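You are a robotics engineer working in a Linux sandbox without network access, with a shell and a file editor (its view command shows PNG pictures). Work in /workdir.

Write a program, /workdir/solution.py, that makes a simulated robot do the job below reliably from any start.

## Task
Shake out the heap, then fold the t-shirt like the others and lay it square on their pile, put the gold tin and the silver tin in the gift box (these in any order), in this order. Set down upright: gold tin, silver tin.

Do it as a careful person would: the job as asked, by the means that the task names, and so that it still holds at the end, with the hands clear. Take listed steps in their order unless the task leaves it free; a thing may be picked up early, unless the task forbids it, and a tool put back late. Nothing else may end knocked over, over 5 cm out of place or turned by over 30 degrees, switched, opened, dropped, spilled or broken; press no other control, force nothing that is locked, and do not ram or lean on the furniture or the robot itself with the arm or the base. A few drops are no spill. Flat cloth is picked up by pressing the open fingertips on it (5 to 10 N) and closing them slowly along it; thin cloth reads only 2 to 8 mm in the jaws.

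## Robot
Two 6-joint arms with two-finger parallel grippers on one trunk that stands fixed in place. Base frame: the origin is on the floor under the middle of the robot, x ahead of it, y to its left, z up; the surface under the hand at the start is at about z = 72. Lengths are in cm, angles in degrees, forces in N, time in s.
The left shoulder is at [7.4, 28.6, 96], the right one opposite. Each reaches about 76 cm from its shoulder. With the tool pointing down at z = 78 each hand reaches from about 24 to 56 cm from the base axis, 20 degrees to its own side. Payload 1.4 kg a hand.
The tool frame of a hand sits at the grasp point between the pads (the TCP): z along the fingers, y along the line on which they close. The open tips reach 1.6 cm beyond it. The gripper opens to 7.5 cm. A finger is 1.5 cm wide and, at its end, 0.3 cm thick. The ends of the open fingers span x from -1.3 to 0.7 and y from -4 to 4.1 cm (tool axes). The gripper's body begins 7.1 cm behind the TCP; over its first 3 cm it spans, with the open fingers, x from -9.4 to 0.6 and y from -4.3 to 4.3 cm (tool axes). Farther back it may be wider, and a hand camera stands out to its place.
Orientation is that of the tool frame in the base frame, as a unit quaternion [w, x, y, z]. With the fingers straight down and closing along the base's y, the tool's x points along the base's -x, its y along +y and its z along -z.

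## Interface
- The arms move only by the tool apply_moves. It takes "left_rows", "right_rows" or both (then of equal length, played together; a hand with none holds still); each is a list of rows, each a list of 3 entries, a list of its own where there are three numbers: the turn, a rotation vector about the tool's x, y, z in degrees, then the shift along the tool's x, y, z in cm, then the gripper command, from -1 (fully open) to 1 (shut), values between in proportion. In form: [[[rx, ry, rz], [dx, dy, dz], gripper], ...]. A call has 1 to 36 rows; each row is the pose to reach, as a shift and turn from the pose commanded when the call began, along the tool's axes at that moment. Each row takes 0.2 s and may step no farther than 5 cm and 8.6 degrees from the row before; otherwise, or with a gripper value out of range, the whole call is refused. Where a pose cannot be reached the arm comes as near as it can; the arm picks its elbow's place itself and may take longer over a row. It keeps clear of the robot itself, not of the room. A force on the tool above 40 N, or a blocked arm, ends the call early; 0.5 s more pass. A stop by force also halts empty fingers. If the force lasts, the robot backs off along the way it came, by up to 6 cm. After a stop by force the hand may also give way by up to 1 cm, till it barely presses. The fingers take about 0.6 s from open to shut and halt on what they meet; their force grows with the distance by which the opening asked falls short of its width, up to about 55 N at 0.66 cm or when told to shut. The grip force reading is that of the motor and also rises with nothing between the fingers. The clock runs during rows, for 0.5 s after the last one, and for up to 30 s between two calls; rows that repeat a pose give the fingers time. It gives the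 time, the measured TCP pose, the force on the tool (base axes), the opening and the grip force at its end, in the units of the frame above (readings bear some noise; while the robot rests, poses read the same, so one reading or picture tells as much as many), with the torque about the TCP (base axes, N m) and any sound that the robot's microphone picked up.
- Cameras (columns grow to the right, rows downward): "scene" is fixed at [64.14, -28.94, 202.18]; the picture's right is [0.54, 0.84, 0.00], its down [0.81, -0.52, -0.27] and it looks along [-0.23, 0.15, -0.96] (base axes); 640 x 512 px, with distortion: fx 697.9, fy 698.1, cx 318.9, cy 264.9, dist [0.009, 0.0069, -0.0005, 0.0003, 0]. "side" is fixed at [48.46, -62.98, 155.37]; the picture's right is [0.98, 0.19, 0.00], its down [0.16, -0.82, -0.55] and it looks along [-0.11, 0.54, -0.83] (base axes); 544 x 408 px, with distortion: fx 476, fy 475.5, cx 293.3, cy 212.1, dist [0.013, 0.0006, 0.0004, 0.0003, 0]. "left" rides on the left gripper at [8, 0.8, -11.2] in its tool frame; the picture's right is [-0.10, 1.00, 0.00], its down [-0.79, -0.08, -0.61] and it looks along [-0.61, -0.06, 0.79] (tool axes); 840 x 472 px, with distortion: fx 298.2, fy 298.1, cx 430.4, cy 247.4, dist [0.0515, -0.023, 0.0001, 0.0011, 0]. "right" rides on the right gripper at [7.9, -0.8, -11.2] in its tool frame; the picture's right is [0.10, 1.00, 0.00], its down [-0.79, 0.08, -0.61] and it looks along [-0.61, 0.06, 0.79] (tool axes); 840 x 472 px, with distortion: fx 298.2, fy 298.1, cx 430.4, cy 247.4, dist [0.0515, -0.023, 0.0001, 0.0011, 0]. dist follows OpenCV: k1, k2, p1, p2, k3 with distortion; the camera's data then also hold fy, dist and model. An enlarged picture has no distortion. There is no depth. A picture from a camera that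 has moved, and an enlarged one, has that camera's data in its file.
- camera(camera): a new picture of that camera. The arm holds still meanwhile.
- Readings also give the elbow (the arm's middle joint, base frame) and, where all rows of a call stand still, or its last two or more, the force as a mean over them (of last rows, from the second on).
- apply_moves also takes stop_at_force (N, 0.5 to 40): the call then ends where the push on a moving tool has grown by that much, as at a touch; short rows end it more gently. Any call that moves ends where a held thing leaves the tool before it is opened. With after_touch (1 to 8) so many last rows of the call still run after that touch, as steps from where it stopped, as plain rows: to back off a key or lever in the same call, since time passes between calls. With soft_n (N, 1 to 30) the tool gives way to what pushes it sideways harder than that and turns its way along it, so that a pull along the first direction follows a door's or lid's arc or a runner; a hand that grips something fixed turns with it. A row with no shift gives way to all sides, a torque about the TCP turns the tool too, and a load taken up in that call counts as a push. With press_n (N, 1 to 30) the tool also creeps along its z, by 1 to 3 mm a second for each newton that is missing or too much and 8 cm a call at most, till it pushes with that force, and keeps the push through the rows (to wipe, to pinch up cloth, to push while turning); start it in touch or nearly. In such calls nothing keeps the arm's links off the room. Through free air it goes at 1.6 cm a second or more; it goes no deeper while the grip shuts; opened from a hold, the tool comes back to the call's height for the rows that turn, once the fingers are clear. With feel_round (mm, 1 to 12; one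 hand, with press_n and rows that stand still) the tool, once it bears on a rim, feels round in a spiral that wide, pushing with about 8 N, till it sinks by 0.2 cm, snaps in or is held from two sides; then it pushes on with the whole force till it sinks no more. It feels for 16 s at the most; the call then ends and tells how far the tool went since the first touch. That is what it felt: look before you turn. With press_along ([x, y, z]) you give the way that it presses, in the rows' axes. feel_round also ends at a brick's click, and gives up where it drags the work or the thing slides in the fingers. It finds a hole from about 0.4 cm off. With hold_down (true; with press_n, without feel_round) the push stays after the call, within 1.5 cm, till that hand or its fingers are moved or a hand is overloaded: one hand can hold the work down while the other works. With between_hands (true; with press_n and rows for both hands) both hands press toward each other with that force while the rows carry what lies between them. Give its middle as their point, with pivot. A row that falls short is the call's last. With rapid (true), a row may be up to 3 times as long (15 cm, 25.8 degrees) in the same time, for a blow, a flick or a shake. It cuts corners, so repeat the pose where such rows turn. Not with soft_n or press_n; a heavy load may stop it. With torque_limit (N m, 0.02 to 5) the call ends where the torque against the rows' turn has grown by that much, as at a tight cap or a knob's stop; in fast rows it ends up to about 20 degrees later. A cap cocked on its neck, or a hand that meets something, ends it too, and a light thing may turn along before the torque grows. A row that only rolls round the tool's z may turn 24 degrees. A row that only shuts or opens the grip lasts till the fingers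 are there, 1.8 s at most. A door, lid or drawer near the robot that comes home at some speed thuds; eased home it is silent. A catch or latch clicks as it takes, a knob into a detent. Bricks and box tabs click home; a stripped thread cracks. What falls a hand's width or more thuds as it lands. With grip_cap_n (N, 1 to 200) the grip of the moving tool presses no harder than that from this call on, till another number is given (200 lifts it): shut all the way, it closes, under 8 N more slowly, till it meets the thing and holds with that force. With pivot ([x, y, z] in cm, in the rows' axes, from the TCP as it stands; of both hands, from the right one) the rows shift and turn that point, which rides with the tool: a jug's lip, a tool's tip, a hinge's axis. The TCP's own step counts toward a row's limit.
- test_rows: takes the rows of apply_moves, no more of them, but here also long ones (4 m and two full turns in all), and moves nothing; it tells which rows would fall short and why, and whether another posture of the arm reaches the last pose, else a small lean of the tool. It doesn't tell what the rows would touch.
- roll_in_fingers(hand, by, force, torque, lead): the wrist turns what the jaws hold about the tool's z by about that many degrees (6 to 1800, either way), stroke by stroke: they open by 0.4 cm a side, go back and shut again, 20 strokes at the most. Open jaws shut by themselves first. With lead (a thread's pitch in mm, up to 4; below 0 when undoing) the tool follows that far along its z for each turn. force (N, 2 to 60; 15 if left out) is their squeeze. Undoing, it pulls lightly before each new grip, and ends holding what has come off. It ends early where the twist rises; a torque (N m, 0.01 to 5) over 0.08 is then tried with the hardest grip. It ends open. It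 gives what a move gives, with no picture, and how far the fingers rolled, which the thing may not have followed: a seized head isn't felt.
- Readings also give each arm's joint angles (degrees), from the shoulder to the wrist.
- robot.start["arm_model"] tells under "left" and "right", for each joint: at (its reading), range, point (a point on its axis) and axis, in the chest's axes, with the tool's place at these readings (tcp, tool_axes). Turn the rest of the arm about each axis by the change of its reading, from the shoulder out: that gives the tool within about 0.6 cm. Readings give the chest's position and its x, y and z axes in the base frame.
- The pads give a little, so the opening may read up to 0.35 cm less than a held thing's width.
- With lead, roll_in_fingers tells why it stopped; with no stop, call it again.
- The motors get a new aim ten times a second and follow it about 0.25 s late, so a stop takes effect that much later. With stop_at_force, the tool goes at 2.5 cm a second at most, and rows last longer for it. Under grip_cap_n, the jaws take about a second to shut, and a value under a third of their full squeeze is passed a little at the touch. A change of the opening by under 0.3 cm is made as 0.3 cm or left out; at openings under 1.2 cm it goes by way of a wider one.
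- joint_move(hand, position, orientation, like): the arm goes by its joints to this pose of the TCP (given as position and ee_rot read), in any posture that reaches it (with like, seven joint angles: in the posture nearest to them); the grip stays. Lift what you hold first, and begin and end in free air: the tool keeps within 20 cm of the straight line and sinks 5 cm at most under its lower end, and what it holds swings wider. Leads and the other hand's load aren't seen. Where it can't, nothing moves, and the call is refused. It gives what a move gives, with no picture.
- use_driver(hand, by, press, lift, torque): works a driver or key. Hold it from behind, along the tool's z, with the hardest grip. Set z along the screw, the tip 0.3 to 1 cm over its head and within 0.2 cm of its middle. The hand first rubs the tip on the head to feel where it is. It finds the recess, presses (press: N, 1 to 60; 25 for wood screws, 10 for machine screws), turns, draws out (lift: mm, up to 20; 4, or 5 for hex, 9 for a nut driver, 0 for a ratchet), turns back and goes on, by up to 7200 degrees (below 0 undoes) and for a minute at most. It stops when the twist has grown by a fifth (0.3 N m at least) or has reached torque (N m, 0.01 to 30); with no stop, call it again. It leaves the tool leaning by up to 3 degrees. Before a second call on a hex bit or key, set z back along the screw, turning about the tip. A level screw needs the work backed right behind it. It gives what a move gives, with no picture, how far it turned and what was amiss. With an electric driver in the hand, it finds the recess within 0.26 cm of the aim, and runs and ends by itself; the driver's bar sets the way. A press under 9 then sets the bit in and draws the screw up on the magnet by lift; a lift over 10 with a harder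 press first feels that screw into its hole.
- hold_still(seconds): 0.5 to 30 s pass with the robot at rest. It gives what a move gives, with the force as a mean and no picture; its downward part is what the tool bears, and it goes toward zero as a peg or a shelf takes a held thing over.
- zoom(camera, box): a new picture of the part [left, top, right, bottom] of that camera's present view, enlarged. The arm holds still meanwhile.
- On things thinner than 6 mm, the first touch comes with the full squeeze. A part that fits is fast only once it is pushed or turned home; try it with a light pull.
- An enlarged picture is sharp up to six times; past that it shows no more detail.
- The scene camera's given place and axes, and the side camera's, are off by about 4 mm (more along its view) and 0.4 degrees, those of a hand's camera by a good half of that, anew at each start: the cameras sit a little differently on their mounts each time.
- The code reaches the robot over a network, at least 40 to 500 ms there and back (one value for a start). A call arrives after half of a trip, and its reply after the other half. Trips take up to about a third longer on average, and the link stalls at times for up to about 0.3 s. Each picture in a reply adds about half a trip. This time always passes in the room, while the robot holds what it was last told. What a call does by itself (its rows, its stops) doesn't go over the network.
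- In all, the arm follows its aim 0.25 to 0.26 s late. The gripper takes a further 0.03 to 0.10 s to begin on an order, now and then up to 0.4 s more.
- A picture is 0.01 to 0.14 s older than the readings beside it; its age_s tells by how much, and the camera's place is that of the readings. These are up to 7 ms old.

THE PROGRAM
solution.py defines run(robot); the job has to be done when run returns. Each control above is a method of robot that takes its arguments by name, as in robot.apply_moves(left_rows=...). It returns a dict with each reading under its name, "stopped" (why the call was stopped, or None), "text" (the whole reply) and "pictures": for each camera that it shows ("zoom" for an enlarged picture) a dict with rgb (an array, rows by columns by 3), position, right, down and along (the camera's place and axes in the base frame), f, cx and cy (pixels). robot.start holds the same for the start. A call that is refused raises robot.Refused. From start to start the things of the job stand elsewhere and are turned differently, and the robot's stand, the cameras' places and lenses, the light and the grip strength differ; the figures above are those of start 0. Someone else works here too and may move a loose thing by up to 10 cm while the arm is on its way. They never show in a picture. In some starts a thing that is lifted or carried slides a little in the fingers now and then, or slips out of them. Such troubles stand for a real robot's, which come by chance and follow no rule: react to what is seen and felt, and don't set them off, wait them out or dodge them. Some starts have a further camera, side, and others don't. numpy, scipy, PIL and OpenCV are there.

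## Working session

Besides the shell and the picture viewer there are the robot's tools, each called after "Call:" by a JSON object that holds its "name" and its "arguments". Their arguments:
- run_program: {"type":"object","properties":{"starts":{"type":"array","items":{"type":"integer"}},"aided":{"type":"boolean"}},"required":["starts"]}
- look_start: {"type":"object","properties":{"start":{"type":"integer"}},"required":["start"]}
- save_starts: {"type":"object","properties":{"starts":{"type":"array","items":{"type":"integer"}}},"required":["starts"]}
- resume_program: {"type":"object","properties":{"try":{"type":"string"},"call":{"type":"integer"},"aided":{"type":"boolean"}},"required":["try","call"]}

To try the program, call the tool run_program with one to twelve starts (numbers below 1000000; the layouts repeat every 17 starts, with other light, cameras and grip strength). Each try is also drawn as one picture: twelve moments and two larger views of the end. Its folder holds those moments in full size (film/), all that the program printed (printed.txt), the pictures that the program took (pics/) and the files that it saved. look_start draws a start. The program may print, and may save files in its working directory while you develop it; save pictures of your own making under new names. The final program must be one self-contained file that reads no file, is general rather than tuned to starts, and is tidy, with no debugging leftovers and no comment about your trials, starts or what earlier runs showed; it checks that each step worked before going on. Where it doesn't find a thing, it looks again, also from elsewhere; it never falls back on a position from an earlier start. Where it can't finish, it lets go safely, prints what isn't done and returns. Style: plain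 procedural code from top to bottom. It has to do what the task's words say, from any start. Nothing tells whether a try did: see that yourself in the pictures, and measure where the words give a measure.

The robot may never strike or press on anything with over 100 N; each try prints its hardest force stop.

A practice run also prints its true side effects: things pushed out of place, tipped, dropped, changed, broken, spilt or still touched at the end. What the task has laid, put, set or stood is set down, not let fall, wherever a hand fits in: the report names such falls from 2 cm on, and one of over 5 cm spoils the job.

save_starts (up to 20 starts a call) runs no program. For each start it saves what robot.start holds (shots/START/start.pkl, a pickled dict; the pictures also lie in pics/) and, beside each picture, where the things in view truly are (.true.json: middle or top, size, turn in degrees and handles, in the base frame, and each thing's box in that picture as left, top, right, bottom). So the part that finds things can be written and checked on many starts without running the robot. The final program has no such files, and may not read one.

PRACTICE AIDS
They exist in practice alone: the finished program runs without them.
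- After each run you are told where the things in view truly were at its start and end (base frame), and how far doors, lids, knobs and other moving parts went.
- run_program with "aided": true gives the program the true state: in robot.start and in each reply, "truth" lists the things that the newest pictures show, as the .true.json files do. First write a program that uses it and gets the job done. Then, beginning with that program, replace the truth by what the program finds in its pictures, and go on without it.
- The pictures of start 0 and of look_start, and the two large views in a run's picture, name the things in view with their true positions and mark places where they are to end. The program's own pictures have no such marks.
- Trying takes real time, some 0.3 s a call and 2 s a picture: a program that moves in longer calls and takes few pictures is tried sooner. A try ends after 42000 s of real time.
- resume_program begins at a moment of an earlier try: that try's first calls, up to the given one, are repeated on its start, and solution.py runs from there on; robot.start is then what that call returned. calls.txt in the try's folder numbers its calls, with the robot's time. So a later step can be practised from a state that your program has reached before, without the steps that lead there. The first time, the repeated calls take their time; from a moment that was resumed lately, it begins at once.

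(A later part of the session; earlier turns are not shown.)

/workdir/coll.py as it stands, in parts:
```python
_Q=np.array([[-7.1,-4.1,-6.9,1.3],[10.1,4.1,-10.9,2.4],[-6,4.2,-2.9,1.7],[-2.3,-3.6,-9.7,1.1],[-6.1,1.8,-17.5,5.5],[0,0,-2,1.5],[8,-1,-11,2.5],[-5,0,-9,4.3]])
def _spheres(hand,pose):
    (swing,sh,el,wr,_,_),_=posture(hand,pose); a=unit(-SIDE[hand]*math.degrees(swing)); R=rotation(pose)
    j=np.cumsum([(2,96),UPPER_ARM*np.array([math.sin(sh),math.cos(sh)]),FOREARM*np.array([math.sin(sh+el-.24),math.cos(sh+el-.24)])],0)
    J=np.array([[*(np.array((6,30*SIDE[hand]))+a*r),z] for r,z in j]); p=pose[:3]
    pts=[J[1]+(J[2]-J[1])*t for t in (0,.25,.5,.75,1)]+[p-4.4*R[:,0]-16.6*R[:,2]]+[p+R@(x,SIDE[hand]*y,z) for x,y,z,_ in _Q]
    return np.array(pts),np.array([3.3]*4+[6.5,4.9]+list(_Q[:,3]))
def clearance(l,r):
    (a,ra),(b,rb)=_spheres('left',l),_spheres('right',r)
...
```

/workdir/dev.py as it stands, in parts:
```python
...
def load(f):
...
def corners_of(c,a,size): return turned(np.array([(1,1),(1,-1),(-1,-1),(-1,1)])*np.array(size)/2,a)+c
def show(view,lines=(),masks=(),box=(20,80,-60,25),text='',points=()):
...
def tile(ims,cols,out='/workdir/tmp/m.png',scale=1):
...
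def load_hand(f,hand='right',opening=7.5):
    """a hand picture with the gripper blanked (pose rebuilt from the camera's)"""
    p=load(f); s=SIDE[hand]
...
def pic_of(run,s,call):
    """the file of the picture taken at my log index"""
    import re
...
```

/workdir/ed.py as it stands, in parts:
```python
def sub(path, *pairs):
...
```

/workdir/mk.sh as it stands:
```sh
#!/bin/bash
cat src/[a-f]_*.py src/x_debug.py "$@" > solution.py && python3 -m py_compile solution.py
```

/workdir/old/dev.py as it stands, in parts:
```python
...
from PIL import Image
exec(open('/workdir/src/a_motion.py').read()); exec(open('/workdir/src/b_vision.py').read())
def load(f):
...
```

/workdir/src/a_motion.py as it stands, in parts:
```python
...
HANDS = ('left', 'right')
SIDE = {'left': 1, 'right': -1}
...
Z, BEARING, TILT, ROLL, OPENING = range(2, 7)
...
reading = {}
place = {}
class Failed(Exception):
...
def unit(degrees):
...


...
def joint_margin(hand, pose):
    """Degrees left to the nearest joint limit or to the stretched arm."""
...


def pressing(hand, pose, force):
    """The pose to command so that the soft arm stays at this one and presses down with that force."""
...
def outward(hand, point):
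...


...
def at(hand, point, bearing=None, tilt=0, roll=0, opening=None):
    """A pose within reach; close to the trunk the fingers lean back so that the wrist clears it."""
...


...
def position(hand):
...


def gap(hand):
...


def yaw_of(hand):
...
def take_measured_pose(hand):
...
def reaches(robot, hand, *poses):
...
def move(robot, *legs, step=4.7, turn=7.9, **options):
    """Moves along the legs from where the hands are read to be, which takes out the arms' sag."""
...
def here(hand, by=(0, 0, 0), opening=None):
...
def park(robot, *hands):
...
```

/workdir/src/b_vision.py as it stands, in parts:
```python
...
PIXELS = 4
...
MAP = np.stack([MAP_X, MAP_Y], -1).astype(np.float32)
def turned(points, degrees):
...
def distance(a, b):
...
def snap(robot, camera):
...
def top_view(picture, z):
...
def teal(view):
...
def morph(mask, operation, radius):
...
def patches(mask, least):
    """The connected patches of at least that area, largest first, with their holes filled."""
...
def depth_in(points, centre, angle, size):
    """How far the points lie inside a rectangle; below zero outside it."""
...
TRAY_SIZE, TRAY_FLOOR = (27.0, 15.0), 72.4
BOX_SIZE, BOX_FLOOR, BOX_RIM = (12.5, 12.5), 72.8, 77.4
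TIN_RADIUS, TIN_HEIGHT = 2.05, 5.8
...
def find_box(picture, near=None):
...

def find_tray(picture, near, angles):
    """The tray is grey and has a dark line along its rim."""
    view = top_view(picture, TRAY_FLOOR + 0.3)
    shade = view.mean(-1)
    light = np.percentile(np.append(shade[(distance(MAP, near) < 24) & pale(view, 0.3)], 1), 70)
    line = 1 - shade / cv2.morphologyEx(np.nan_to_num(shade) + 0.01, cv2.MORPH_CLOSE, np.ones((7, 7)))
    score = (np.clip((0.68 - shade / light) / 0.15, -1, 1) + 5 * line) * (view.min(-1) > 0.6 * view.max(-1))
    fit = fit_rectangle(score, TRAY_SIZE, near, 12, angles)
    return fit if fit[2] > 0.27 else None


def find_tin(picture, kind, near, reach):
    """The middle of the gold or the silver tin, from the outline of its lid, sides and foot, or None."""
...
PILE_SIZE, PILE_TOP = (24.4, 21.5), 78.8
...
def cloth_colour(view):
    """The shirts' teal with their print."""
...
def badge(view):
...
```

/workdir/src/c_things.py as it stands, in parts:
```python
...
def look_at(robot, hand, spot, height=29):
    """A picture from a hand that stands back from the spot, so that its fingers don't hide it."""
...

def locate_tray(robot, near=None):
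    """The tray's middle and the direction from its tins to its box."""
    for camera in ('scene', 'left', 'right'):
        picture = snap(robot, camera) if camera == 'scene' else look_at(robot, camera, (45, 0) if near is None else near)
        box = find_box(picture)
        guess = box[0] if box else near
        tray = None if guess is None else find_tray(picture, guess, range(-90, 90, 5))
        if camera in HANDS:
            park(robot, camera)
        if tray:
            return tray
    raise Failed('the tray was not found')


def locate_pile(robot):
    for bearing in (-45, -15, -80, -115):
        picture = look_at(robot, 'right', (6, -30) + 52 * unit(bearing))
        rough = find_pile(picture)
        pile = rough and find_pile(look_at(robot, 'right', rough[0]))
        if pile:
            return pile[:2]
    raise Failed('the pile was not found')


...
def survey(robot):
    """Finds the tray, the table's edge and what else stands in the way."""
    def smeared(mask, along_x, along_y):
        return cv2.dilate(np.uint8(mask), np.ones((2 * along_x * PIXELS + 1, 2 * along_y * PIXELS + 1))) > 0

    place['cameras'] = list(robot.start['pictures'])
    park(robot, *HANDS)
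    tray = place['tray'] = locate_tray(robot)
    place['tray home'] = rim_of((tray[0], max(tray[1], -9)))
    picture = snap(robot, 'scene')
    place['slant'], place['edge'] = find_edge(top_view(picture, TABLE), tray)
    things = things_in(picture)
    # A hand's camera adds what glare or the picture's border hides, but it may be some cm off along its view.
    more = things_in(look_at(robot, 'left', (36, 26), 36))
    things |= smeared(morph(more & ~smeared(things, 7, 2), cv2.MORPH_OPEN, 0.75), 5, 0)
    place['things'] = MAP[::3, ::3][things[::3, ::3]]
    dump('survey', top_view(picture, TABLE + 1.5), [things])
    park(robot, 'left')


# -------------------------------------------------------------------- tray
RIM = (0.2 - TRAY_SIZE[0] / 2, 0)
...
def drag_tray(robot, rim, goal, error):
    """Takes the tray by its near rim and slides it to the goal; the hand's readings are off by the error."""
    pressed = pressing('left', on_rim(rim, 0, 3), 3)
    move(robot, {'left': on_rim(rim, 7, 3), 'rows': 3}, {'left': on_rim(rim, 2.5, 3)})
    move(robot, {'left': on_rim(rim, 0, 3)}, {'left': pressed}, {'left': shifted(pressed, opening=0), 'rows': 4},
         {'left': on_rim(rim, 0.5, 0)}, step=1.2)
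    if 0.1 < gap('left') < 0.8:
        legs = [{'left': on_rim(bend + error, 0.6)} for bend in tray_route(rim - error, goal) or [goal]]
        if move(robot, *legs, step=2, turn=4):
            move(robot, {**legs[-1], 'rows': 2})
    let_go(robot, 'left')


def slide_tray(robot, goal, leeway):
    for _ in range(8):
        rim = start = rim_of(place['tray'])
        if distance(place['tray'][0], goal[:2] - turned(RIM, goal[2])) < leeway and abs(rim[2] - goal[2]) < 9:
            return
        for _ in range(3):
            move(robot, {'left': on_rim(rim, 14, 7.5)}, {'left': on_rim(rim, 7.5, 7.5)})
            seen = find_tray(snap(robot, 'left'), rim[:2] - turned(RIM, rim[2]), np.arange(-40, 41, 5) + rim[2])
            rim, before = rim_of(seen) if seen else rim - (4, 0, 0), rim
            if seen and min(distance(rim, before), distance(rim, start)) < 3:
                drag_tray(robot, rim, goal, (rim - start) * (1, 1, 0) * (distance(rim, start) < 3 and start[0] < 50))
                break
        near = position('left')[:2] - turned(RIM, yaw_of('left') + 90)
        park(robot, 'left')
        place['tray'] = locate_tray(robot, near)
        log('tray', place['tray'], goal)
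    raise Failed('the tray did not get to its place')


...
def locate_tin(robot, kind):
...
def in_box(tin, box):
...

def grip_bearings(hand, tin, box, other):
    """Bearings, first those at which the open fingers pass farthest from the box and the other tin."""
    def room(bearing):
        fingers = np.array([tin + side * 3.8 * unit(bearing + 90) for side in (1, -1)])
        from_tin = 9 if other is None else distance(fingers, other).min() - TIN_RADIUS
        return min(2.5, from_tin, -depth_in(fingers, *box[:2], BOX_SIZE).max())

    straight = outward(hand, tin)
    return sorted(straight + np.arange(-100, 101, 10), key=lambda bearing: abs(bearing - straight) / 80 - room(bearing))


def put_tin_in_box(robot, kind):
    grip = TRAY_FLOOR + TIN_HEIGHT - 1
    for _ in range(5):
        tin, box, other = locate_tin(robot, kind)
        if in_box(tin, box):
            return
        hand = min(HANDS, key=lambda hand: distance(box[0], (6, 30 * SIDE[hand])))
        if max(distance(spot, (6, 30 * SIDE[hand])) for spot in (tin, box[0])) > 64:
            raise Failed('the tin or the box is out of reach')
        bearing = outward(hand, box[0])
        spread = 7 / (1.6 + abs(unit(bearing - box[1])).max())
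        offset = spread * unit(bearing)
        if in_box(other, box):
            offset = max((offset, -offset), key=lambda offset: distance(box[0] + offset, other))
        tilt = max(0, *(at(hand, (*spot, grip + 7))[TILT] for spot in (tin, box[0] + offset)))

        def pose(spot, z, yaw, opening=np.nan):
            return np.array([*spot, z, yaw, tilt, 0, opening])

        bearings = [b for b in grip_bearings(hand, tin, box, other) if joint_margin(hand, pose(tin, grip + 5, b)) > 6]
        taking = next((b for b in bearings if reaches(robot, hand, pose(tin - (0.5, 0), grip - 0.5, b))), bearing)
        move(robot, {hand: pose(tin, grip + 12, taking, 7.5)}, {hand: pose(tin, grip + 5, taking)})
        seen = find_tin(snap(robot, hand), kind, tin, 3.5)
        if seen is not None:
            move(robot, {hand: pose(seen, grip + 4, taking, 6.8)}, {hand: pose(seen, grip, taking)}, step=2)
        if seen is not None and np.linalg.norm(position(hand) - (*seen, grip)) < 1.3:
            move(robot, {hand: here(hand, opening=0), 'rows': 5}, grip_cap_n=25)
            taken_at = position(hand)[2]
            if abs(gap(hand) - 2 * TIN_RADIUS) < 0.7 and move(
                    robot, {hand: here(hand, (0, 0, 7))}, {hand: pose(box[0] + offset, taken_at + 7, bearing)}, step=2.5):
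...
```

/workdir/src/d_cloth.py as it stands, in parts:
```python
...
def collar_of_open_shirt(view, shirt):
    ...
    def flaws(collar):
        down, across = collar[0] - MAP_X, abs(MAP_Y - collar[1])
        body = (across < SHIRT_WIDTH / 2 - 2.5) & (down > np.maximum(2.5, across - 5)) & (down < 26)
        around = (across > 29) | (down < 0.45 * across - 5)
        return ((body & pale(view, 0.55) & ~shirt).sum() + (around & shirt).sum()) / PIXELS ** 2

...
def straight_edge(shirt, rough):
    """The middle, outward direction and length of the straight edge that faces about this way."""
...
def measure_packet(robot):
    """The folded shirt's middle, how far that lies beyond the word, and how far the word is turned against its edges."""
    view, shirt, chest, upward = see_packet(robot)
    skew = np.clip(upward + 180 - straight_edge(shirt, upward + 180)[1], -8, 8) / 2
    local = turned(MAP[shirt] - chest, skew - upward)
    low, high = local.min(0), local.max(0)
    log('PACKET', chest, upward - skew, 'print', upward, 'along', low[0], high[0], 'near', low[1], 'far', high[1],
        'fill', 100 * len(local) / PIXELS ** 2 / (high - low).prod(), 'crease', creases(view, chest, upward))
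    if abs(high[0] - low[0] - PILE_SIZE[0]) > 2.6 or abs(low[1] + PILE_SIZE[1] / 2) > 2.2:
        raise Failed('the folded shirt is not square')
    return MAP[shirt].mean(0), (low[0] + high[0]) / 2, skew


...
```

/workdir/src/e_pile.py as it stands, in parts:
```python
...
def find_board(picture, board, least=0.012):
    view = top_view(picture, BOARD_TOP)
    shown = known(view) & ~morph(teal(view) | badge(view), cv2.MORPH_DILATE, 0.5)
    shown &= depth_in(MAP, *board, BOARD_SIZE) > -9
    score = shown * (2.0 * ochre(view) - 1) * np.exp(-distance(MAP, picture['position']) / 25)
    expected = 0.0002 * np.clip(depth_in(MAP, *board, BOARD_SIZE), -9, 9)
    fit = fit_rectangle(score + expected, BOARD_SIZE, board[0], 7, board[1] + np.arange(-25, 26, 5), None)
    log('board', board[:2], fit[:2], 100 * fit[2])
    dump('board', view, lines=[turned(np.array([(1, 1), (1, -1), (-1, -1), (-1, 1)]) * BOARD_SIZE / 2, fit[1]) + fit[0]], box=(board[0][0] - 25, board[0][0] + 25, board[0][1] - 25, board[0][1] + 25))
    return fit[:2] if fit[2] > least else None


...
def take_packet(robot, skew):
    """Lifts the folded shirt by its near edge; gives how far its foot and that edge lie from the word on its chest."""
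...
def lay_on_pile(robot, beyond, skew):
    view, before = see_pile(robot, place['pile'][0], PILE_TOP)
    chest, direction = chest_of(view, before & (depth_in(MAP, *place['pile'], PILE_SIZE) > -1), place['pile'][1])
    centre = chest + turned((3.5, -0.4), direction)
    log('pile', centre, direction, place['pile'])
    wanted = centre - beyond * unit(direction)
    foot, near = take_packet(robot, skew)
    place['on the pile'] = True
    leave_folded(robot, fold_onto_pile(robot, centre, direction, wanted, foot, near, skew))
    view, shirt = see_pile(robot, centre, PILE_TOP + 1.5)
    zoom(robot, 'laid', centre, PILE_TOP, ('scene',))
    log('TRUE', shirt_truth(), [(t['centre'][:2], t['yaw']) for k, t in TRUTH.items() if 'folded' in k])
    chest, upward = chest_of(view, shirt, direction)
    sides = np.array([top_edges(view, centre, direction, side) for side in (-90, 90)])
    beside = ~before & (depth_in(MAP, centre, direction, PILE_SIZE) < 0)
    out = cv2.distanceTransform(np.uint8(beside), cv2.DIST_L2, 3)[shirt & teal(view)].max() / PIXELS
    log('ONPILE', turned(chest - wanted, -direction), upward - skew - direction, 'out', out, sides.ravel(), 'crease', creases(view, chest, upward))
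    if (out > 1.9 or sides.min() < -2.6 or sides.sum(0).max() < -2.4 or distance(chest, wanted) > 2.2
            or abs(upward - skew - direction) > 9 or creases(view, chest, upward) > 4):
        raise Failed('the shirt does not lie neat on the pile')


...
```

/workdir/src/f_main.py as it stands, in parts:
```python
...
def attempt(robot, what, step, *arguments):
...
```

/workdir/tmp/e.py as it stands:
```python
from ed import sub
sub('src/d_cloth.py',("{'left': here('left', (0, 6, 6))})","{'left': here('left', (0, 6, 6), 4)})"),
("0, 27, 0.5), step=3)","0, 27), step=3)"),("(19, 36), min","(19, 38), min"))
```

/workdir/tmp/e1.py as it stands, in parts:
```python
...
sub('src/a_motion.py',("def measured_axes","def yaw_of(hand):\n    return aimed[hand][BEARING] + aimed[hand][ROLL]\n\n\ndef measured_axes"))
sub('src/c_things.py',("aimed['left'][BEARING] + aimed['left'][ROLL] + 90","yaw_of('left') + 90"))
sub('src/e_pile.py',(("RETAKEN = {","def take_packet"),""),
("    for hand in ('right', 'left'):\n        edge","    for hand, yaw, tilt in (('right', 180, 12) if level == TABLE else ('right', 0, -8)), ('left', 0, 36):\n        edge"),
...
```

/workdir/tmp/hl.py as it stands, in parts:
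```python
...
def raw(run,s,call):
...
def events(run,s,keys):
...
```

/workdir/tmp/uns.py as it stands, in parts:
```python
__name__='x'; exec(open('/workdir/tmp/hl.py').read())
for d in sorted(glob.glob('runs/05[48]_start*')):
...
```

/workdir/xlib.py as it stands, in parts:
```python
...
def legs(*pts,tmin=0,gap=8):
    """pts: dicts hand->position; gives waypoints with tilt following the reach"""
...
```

View /workdir/tmp/m.png

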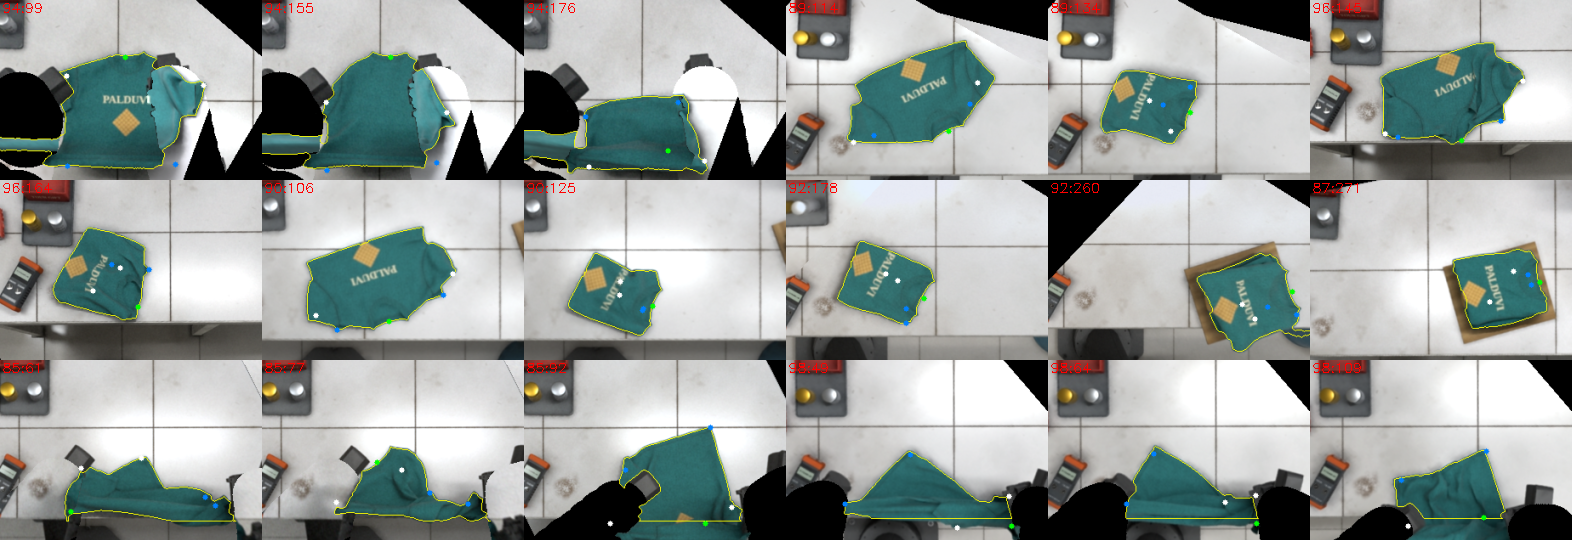

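```bash
cd /workdir && cat > tmp/big.py <<'E'
__name__='x'; exec(open('/workdir/tmp/hl.py').read())
ims=[]
for a in sys.argv[3:]:
    s,cs=a.split(':')
    for n in map(int,cs.split(',')):
        v,t=raw(sys.argv[1],s,n)
        c=np.round(t['centre'][:2] if t else MAP[patches(teal(v),60)[0]].mean(0)).astype(int)
        ims.append(cv2.resize(show(v**.7,box=(c[0]-18,c[0]+18,c[1]-18,c[1]+18),text=f'{s}:{n}'),None,fx=2.2,fy=2.2,interpolation=cv2.INTER_CUBIC))
tile(ims,int(sys.argv[2]))
E
python3 tmp/big.py 059 5 54:140 87:191 93:107 90:125 92:178 54:213 87:272 93:210 90:228 92:261 89:134 96:164; for s in 54 87 93 90 92 89 96; do echo "== $s"; grep -E "^(ONPILE|PACKET|to collar|take packet)" runs/059_start$s/log.txt | tr -d "',[]{}" | sed -E 's/([0-9]\.[0-9])[0-9]+/\1/g'; grep -A14 -m1 "^side line" runs/059_start$s/log.txt | grep -E "^misfit|pinch.*w[01]" | sed -E 's/<[a-z_]+ t=[0-9/]+//' | cut -c1-90; done
```

```text
== 54
to collar -3.9 -8.4
PACKET 45.7 0.3 -102.7 print -100.1 along -10.3 15.1 near -10.1 far 9.2 fill 92.5 crease 0.0
take packet -10.3 left: -9.7 right: -10.0
ONPILE -0.2 -0.0 3.4 out 1.4 -0.8 -1.2 0.2 0.2 crease 0.0
misfit left [53.7, 3.9] [-0.5, -0.0] [-0.3, 0.0]
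124 pinch<<genexpr> t=245/3801 l 52.8,3.7,76.3,16,22,0 e-0.7,0.1,-1.2 1° F0,-0,-0 w0.63
misfit right [38.0, -0.8] [-0.8, -1.5] [-0.4, -1.1]
129 pinch r 37.1,-1.0,76.3,16,25,0 e-0.2,-0.5,-1.5 0° F-0,1,0 w0.73
== 87
to collar -3.1 -11.0
PACKET 46.0 0.5 -106.5 print -106.3 along -9.5 14.5 near -10.6 far 10.7 fill 93.0 crease 0.0
take packet -9.3 left: -10.6 right: -10.6
ONPILE -0.4 0.6 0.5 out 1.1 -2.8 -1.2 0.8 -1.0 crease 0.0
misfit left [53.2, 1.3] [0.8, -0.8] [0.5, -0.6]
176 pinch<<genexpr> t=329/6422 l 53.0,0.6,76.2,14,26,0 e-0.0,-0.2,-0.2 1° F2,-1,0 w0.66
misfit right [37.3, -2.8] [-0.8, 0.2] [-0.4, 0.2]
181 pinch r 36.2,-3.1,76.3,14,25,0 e-0.0,-0.2,-1.2 0° F2,1,-1 w0.70
== 93
to collar -3.7 -11.2
PACKET 45.4 -4.2 -107.0 print -108.0 along -9.9 14.8 near -10.1 far 10.1 fill 91.4 crease 0.0
take packet -9.6 left: -10.1 right: -9.6
ONPILE -0.4 -0.3 2.5 out 1.1 -0.5 -0.8 0.2 -1.5 crease 0.0
misfit left [52.3, -1.0] [1.2, -0.8] [0.7, -0.6]
92 pinch<<genexpr> t=174/2776 l 52.3,-1.8,76.2,12,28,0 e-0.1,0.0,-0.6 2° F-0,2,0 w0.51
misfit right [36.9, -6.6] [-0.2, 2.0] [-0.3, 1.5]
97 pinch r 36.0,-6.2,76.3,20,25,0 e-0.1,-0.1,-0.9 0° F2,0,-0 w0.54
== 90
to collar -3.5 -11.3
PACKET 42.8 -1.9 -118.1 print -118.5 along -10.3 14.2 near -11.3 far 10.1 fill 78.6 crease 0.6
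take packet -10.3 left: -11.5 right: -9.7
ONPILE -0.9 -0.7 0.6 out 1.8 1.8 0.0 -1.8 -0.5 crease 1.4
misfit left [51.0, 4.7] [0.5, 0.5] [0.3, 0.4]
110 pinch<<genexpr> t=204/3585 l 50.9,4.9,76.4,18,14,0 e-0.1,-0.2,-0.3 3° F-1,0,0 w0.70
misfit right [35.3, -0.3] [0.5, 3.2] [0.1, 2.4]
115 pinch r 34.8,1.0,76.3,18,25,0 e0.4,-0.0,-1.1 1° F0,-0,1 w0.75
== 92
to collar -3.2 -9.7
PACKET 46.9 -3.0 -114.7 print -117.9 along -9.8 15.0 near -12.1 far 7.9 fill 86.9 crease 0.0
take packet -9.0 left: -12.2 right: -10.5
ONPILE -0.5 -0.4 2.7 out 8.3 2.8 0.8 0.2 -1.8 crease 0.0
misfit left [48.6, 3.3] [-0.8, 1.0] [-0.6, 0.8]
162 pinch<<genexpr> t=330/5791 l 47.8,4.0,76.4,26,8,0 e-0.6,0.1,-1.4 1° F0,-0,-0 w0.68
misfit right [33.8, -3.8] [0.2, 2.2] [-0.0, 1.6]
167 pinch r 33.1,-1.8,76.3,26,25,0 e-0.0,-0.2,-0.7 1° F-0,-0,-2 w0.72
== 89
to collar -4.9 -12.4
PACKET 46.0 -2.8 -113.2 print -113.7 along -9.2 15.2 near -13.6 far 10.8 fill 73.6 crease 0.0
misfit left [51.8, -2.7] [4.5, -2.5] [2.6, -2.1]
118 pinch<<genexpr> t=250/4090 l 53.7,-4.9,76.2,13,34,0 e0.4,-0.6,0.2 1° F-3,2,0 w0.48
misfit right [36.6, -8.6] [1.2, -1.8] [0.9, -1.3]
123 pinch r 36.8,-12.5,76.3,21,25,0 e-0.3,-0.7,-1.0 2° F-0,0,-1 w0.69
== 96
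to collar -2.9 -16.0
PACKET 48.3 -3.9 -118.8 print -117.1 along -9.4 16.5 near -13.6 far 12.7 fill 77.8 crease 0.0
misfit left [53.5, -5.4] [0.8, -1.0] [0.4, -0.8]
149 pinch<<genexpr> t=321/5818 l 52.9,-6.2,76.1,2,38,0 e0.1,-0.2,-0.1 1° F-2,2,1 w0.72
misfit right [37.9, -10.4] [1.2, 1.0] [0.7, 0.7]
154 pinch r 38.4,-13.4,76.3,18,25,0 e-0.2,-0.2,-0.9 0° F0,-0,-1 w0.75
```

View /workdir/tmp/m.png

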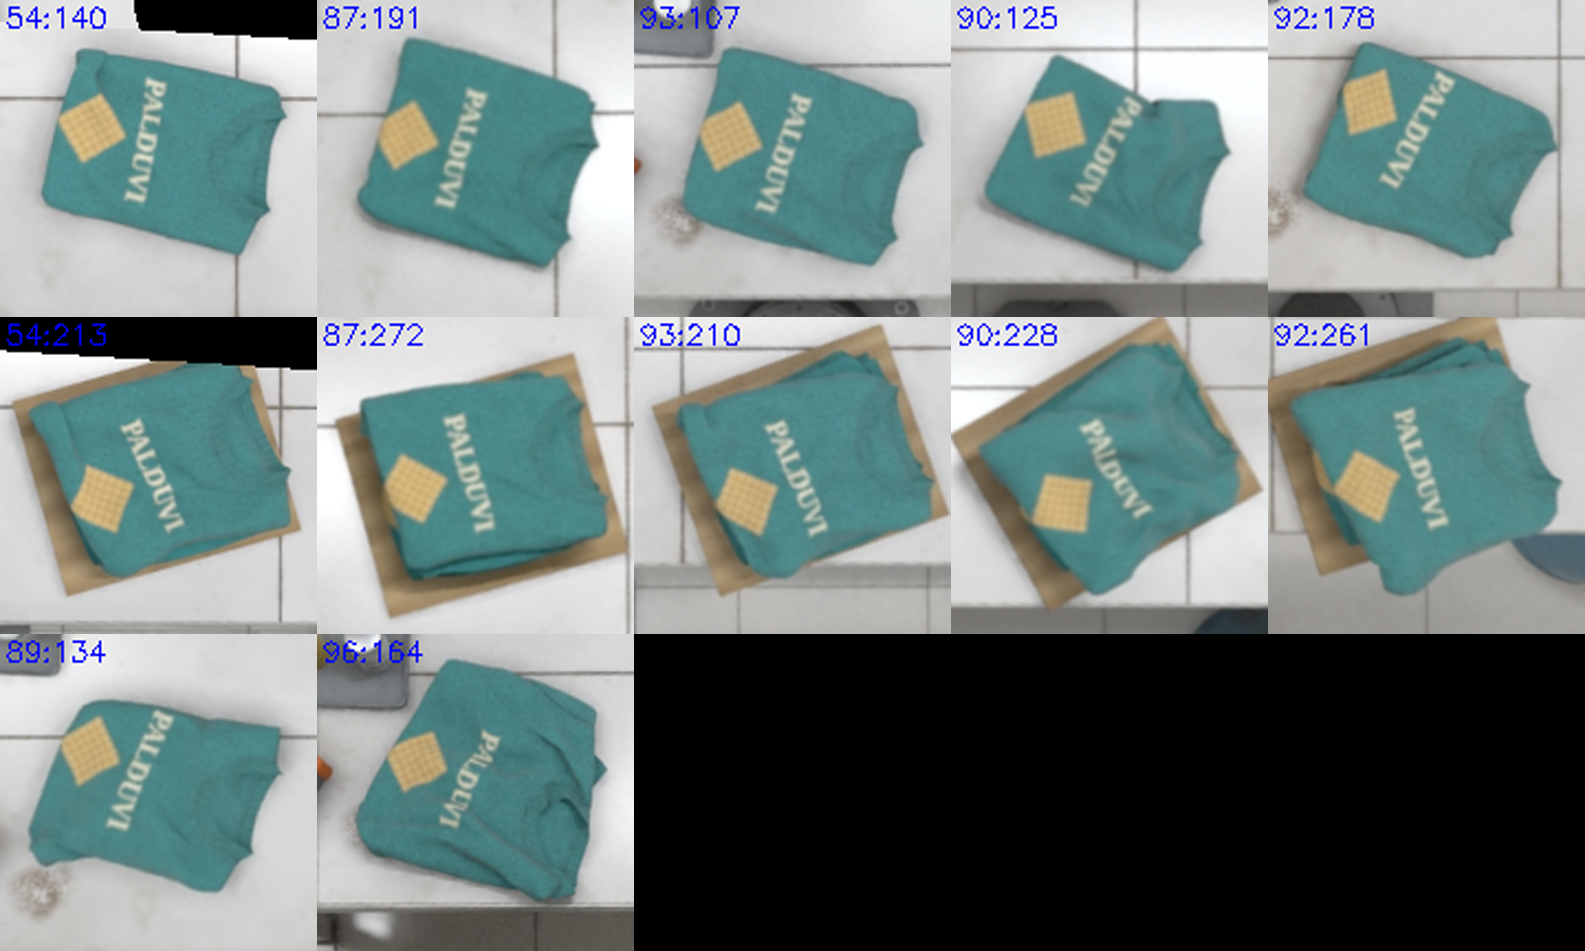

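```bash
cd /workdir && cat > tmp/t86.py <<'E'
exec(open('/workdir/dev.py').read())
ims=[]
for n in (21,23,26):
    p=load(pic_of('059',86,n)) if n==21 else load_hand(pic_of('059',86,n),'left')
    b=find_box(p); f=find_tray(p,b[0] if b else np.array([75,22.]),range(-90,90,5)); g=find_tray(p,np.array([75,22.]),range(-40,41,5)); print(b,f,g)
    ims.append(cv2.resize(show(top_view(p,72.7),[corners_of(k[0],k[1],TRAY_SIZE) for k in (f,g) if k],box=(40,99,-10,50)),None,fx=1.6,fy=1.6))
ims.append(cv2.resize(load(pic_of('059',86,23))['rgb'][:,:,::-1],(384,216)))
tile(ims,4)
E
python3 tmp/t86.py
```

```text
None None None
None (array([69.25, 25.75]), 86.0, 0.46457311511039734) (array([75.  , 19.25]), -5.5, 0.4216337203979492)
None (array([75.25, 21.5 ]), -2.0, 0.6209444999694824) (array([75.25, 21.5 ]), -2.0, 0.6209444999694824)
```

View /workdir/tmp/m.png

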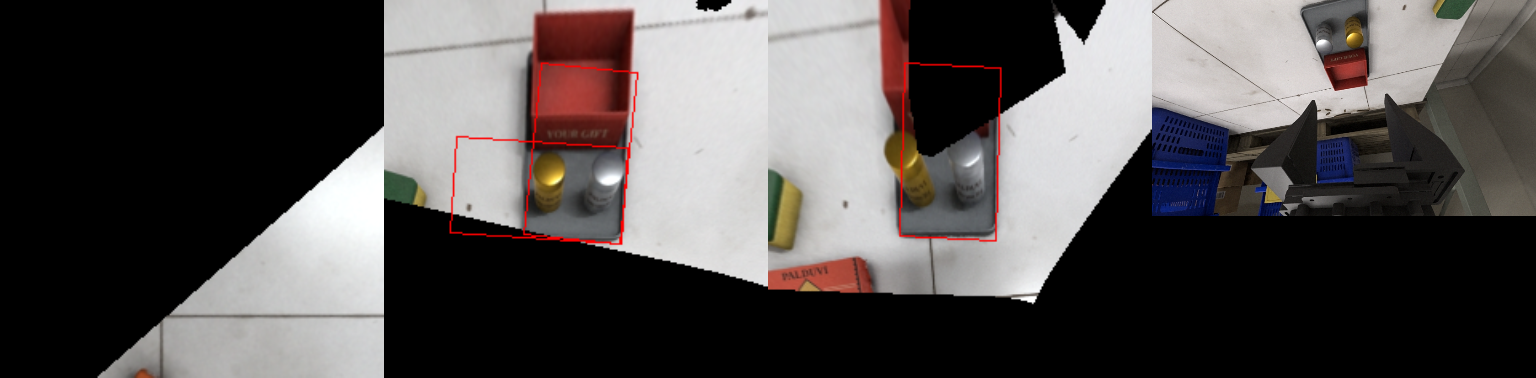

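```bash
cd /workdir && python3 - <<'E'
from ed import sub
sub('src/b_vision.py',("def find_tray(picture, near, angles):","def find_tray(picture, near, angles, least=0.27):"),("fit[2] > 0.27 else","fit[2] > least else"))
sub('src/c_things.py',
(("def locate_tray(","def locate_pile("),'''def locate_tray(robot, expected=None):
    """The tray's middle and the direction from its tins to its box."""
    spot = expected[0] - 9 * unit(expected[1]) if expected else (45, 0)
    angles = expected[1] + np.arange(-40, 41, 5) if expected else range(-90, 90, 5)
    for camera in ('scene', 'left', 'right'):
        picture = snap(robot, camera) if camera == 'scene' else look_at(robot, camera, spot)
        guess = find_box(picture) or expected
        tray = guess and find_tray(picture, guess[0], angles, 0.45 if camera == 'scene' else 0.3)
        if camera in HANDS:
            park(robot, camera)
        if tray:
            return tray
    raise Failed('the tray was not found')


'''),
("""            move(robot, {**legs[-1], 'rows': 2})
""","""            move(robot, {**legs[-1], 'rows': 2})
        angle = yaw_of('left') + 90
        place['tray'] = position('left')[:2] - turned(RIM, angle), angle
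"""),
("""        near = position('left')[:2] - turned(RIM, yaw_of('left') + 90)
        park(robot, 'left')
        place['tray'] = locate_tray(robot, near)
""","""        park(robot, 'left')
        place['tray'] = locate_tray(robot, place['tray'])
"""))
s=open('src/c_things.py').read()
s=s[:s.index('def grip_bearings(')]+'''def grip_bearings(hand, tin, box, other):
    """Bearings, first those at which the open fingers pass farthest from the box's walls and the other tin."""
    def room(bearing):
        fingers = tin + turned([(0, 3.8), (0, -3.8), (1.5, 3.8), (1.5, -3.8)], bearing)
        from_tin = 9 if other is None else distance(fingers, other).min() - TIN_RADIUS
        return min(2.5, from_tin, *depth_in(fingers, *box[:2], BOX_SIZE) * (1 if in_box(tin, box) else -1))

    straight = outward(hand, tin)
    return sorted(straight + np.arange(-100, 101, 10), key=lambda bearing: abs(bearing - straight) / 80 - room(bearing))


def take_tin(robot, hand, kind, tin, box, other, tilt):
    """Grips the standing tin, the lower the more the fingers lean; False at a miss."""
    grip = (BOX_FLOOR if in_box(tin, box) else TRAY_FLOOR) + TIN_HEIGHT - np.interp(tilt, (0, 20), (1.1, 1.8))

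    def pose(spot, up, yaw, opening=np.nan):
        return np.array([*spot, grip + up, yaw, tilt, 0, opening])

    bearings = [b for b in grip_bearings(hand, tin, box, other) if joint_margin(hand, pose(tin, 5, b)) > 6]
    bearing = next((b for b in bearings if reaches(robot, hand, pose(tin - (0.5, 0), -0.5, b))), outward(hand, tin))
    move(robot, {hand: pose(tin, 12, bearing, 7.5)}, {hand: pose(tin, 5.5, bearing)})
    seen = find_tin(snap(robot, hand), kind, tin, 3.5)
    if seen is None:
        return False
    move(robot, {hand: pose(seen, 4.5, bearing, 6 if in_box(tin, box) else 6.8)}, {hand: pose(seen, 0, bearing)}, step=2)
    if np.linalg.norm(position(hand) - (*seen, grip)) < 1.3:
        move(robot, {hand: here(hand, opening=0), 'rows': 5}, grip_cap_n=25)
    return holds_tin(hand)


def holds_tin(hand):
    return abs(gap(hand) - 2 * TIN_RADIUS) < 0.7


def leave_tin(robot, hand):
    move(robot, {hand: here(hand, opening=np.clip(gap(hand) + 1.4, 5.4, 7.5))}, grip_cap_n=200)
    move(robot, {hand: here(hand, (0, 0, 8))}, step=2.5)
    park(robot, hand)


def carry_tin(robot, kind, tin, box, other):
    """Takes the tin and sets it down in the free half of the box; False if it was missed or lost on the way."""
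    hand = min(HANDS, key=lambda hand: distance(box[0], (6, 30 * SIDE[hand])))
    if max(distance(spot, (6, 30 * SIDE[hand])) for spot in (tin, box[0])) > 64:
        raise Failed('the tin or the box is out of reach')
    bearing = outward(hand, box[0])
    offset = 7 / (1.6 + abs(unit(bearing - box[1])).max()) * unit(bearing)
    if in_box(other, box):
        offset = max((offset, -offset), key=lambda offset: distance(box[0] + offset, other))
    tilt = max(np.interp(tin[0], (30, 38), (0, 15)), *(at(hand, (*spot, 84))[TILT] for spot in (tin, box[0] + offset)))
    placed = take_tin(robot, hand, kind, tin, box, other, tilt)
    level = position(hand)[2] + (0 if in_box(tin, box) else BOX_FLOOR - TRAY_FLOOR)

    def over_box(up):
        return {hand: np.array([*(box[0] + offset), level + up, bearing, tilt, 0, np.nan])}

    placed = placed and move(robot, {hand: here(hand, (0, 0, 7))}, over_box(6.6), step=2.5)
    if placed:
        box = find_box(snap(robot, hand), box[0]) or box
        move(robot, over_box(6.1))
        if holds_tin(hand):
            move(robot, over_box(0), {hand: pressing(hand, over_box(0)[hand], 2)}, step=1.5)
        placed = holds_tin(hand) and position(hand)[2] < level + 1.8
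    leave_tin(robot, hand)
    return placed


def put_tin_in_box(robot, kind):
    placed = False
    for _ in range(6):
        tin, box, other = locate_tin(robot, kind)
        if placed and in_box(tin, box):
            return
        placed = carry_tin(robot, kind, tin, box, other)
    raise Failed('the %s tin was not set down in the box' % kind)
'''
open('src/c_things.py','w').write(s)
sub('src/d_cloth.py',
("around = (across > 29) | (down < 0.45 * across - 5)","around = ((across > 29) | (down < 0.45 * across - 5)) & (down < 19)"),
("""    skew = np.clip(upward + 180 - straight_edge(shirt, upward + 180)[1], -8, 8) / 2
""","""    skew = sum(np.clip(upward + side - straight_edge(shirt, upward + side)[1], -8, 8) for side in (180, -90)) / 3
"""))
sub('src/e_pile.py',
("[shirt & teal(view)].max() / PIXELS","[morph(shirt & teal(view), cv2.MORPH_OPEN, 0.75)].max() / PIXELS"),
("out > 1.9 or sides.min() < -2.6 or sides.sum(0).max() < -2.4 or","out > 1.8 or sides.mean(1).min() < -2.2 or sides.max(1).sum() < -2.2 or"),
("""    wanted = centre - beyond * unit(direction)
    foot, near = take_packet(robot, skew)
""","""    foot, near = take_packet(robot, skew)
    wanted = centre - turned((beyond, (near + 10.4) / 2), direction)
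"""))
E
cat > src/t7.py <<'E'


def _run(robot):
    reading.update(robot.start)
    for hand in HANDS:
        take_measured_pose(hand)
    survey(robot)
    if abs(place['slant']) < 15:
        place['pile'] = locate_pile(robot); park(robot, 'right')
        print('pile', np.round(place['pile'][0]), round(place['pile'][1]), 'edge', round(place['edge']))
        attempt(robot, 'clear', clear_table)
        attempt(robot, 'tray back', put_tray_back)
    for kind in ('gold', 'silver'):
        attempt(robot, kind, put_tin_in_box, kind)
E
./mk.sh src/t7.py; python3 undef.py
python3 - <<'E'
__name__='x'; exec(open('/workdir/tmp/hl.py').read())
for run,s in [('059',k) for k in (54,87,93,90,92)]+[('058',k) for k in (57,59,60,65,66,69,79,80)]:
    n=[n for n,l in events(run,s,('ONPILE',))][0]; m,l=[e for e in events(run,s,('pile [',)) if e[0]<n][-1]
    c=np.array(eval(l[5:l.index(']')+1])); d=float(l.split(']')[1].split()[0])
    def patch(k):
        v,t=raw(run,s,k); f=patches(morph(cloth_colour(v)|badge(v),cv2.MORPH_CLOSE,.5)&(distance(MAP,c)<24),60); return v,min(f,key=lambda p:distance(MAP[p],c).min())
    _,before=patch(m); v,sh=patch(n)
    D=cv2.distanceTransform(np.uint8(~before&(depth_in(MAP,c,d,PILE_SIZE)<0)),cv2.DIST_L2,3)/4
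    print(s,*['%.1f'%D[k].max() for k in (sh&teal(v),morph(sh&teal(v),cv2.MORPH_OPEN,.75))],end=' | ')
E
```

```text
unused {'resume'}
54 1.4 1.3 | 87 1.0 1.0 | 93 1.2 1.0 | 90 1.9 1.9 | 92 8.2 3.6 | 57 1.4 1.4 | 59 0.9 0.7 | 60 1.5 1.5 | 65 1.4 1.3 | 66 1.4 1.4 | 69 1.9 1.9 | 79 2.4 2.4 | 80 1.4 1.4 | 
```

```bash
cd /workdir && ls && wc -l src/*.py solution.py && cat src/t7.py && cat mk.sh
```

```text
__pycache__
bd.sh
clean.py
coll.py
dev.py
dry.py
dv.py
e1.py
e2.py
e3.py
e4.py
ed.py
ev.sh
hm.py
kin.py
last.sh
lg.sh
mk.sh
old
pics
pm.py
runs
shots
solution.py
src
start0
tl.py
tmp
tools_mont.py
tr.py
undef.py
vm.py
xlib.py
xp.sh
zm.py
   280 src/a_motion.py
   274 src/b_vision.py
   245 src/c_things.py
   561 src/d_cloth.py
   238 src/e_pile.py
    56 src/f_main.py
    10 src/t1.py
    34 src/t2.py
    19 src/t3.py
    14 src/t4.py
    63 src/t5.py
    16 src/t6.py
    14 src/t7.py
    99 src/x_debug.py
  1767 solution.py
  3690 total


def _run(robot):
    reading.update(robot.start)
    for hand in HANDS:
        take_measured_pose(hand)
    survey(robot)
    if abs(place['slant']) < 15:
        place['pile'] = locate_pile(robot); park(robot, 'right')
        print('pile', np.round(place['pile'][0]), round(place['pile'][1]), 'edge', round(place['edge']))
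        attempt(robot, 'clear', clear_table)
        attempt(robot, 'tray back', put_tray_back)
    for kind in ('gold', 'silver'):
        attempt(robot, kind, put_tin_in_box, kind)
#!/bin/bash
cat src/[a-f]_*.py src/x_debug.py "$@" > solution.py && python3 -m py_compile solution.py
```

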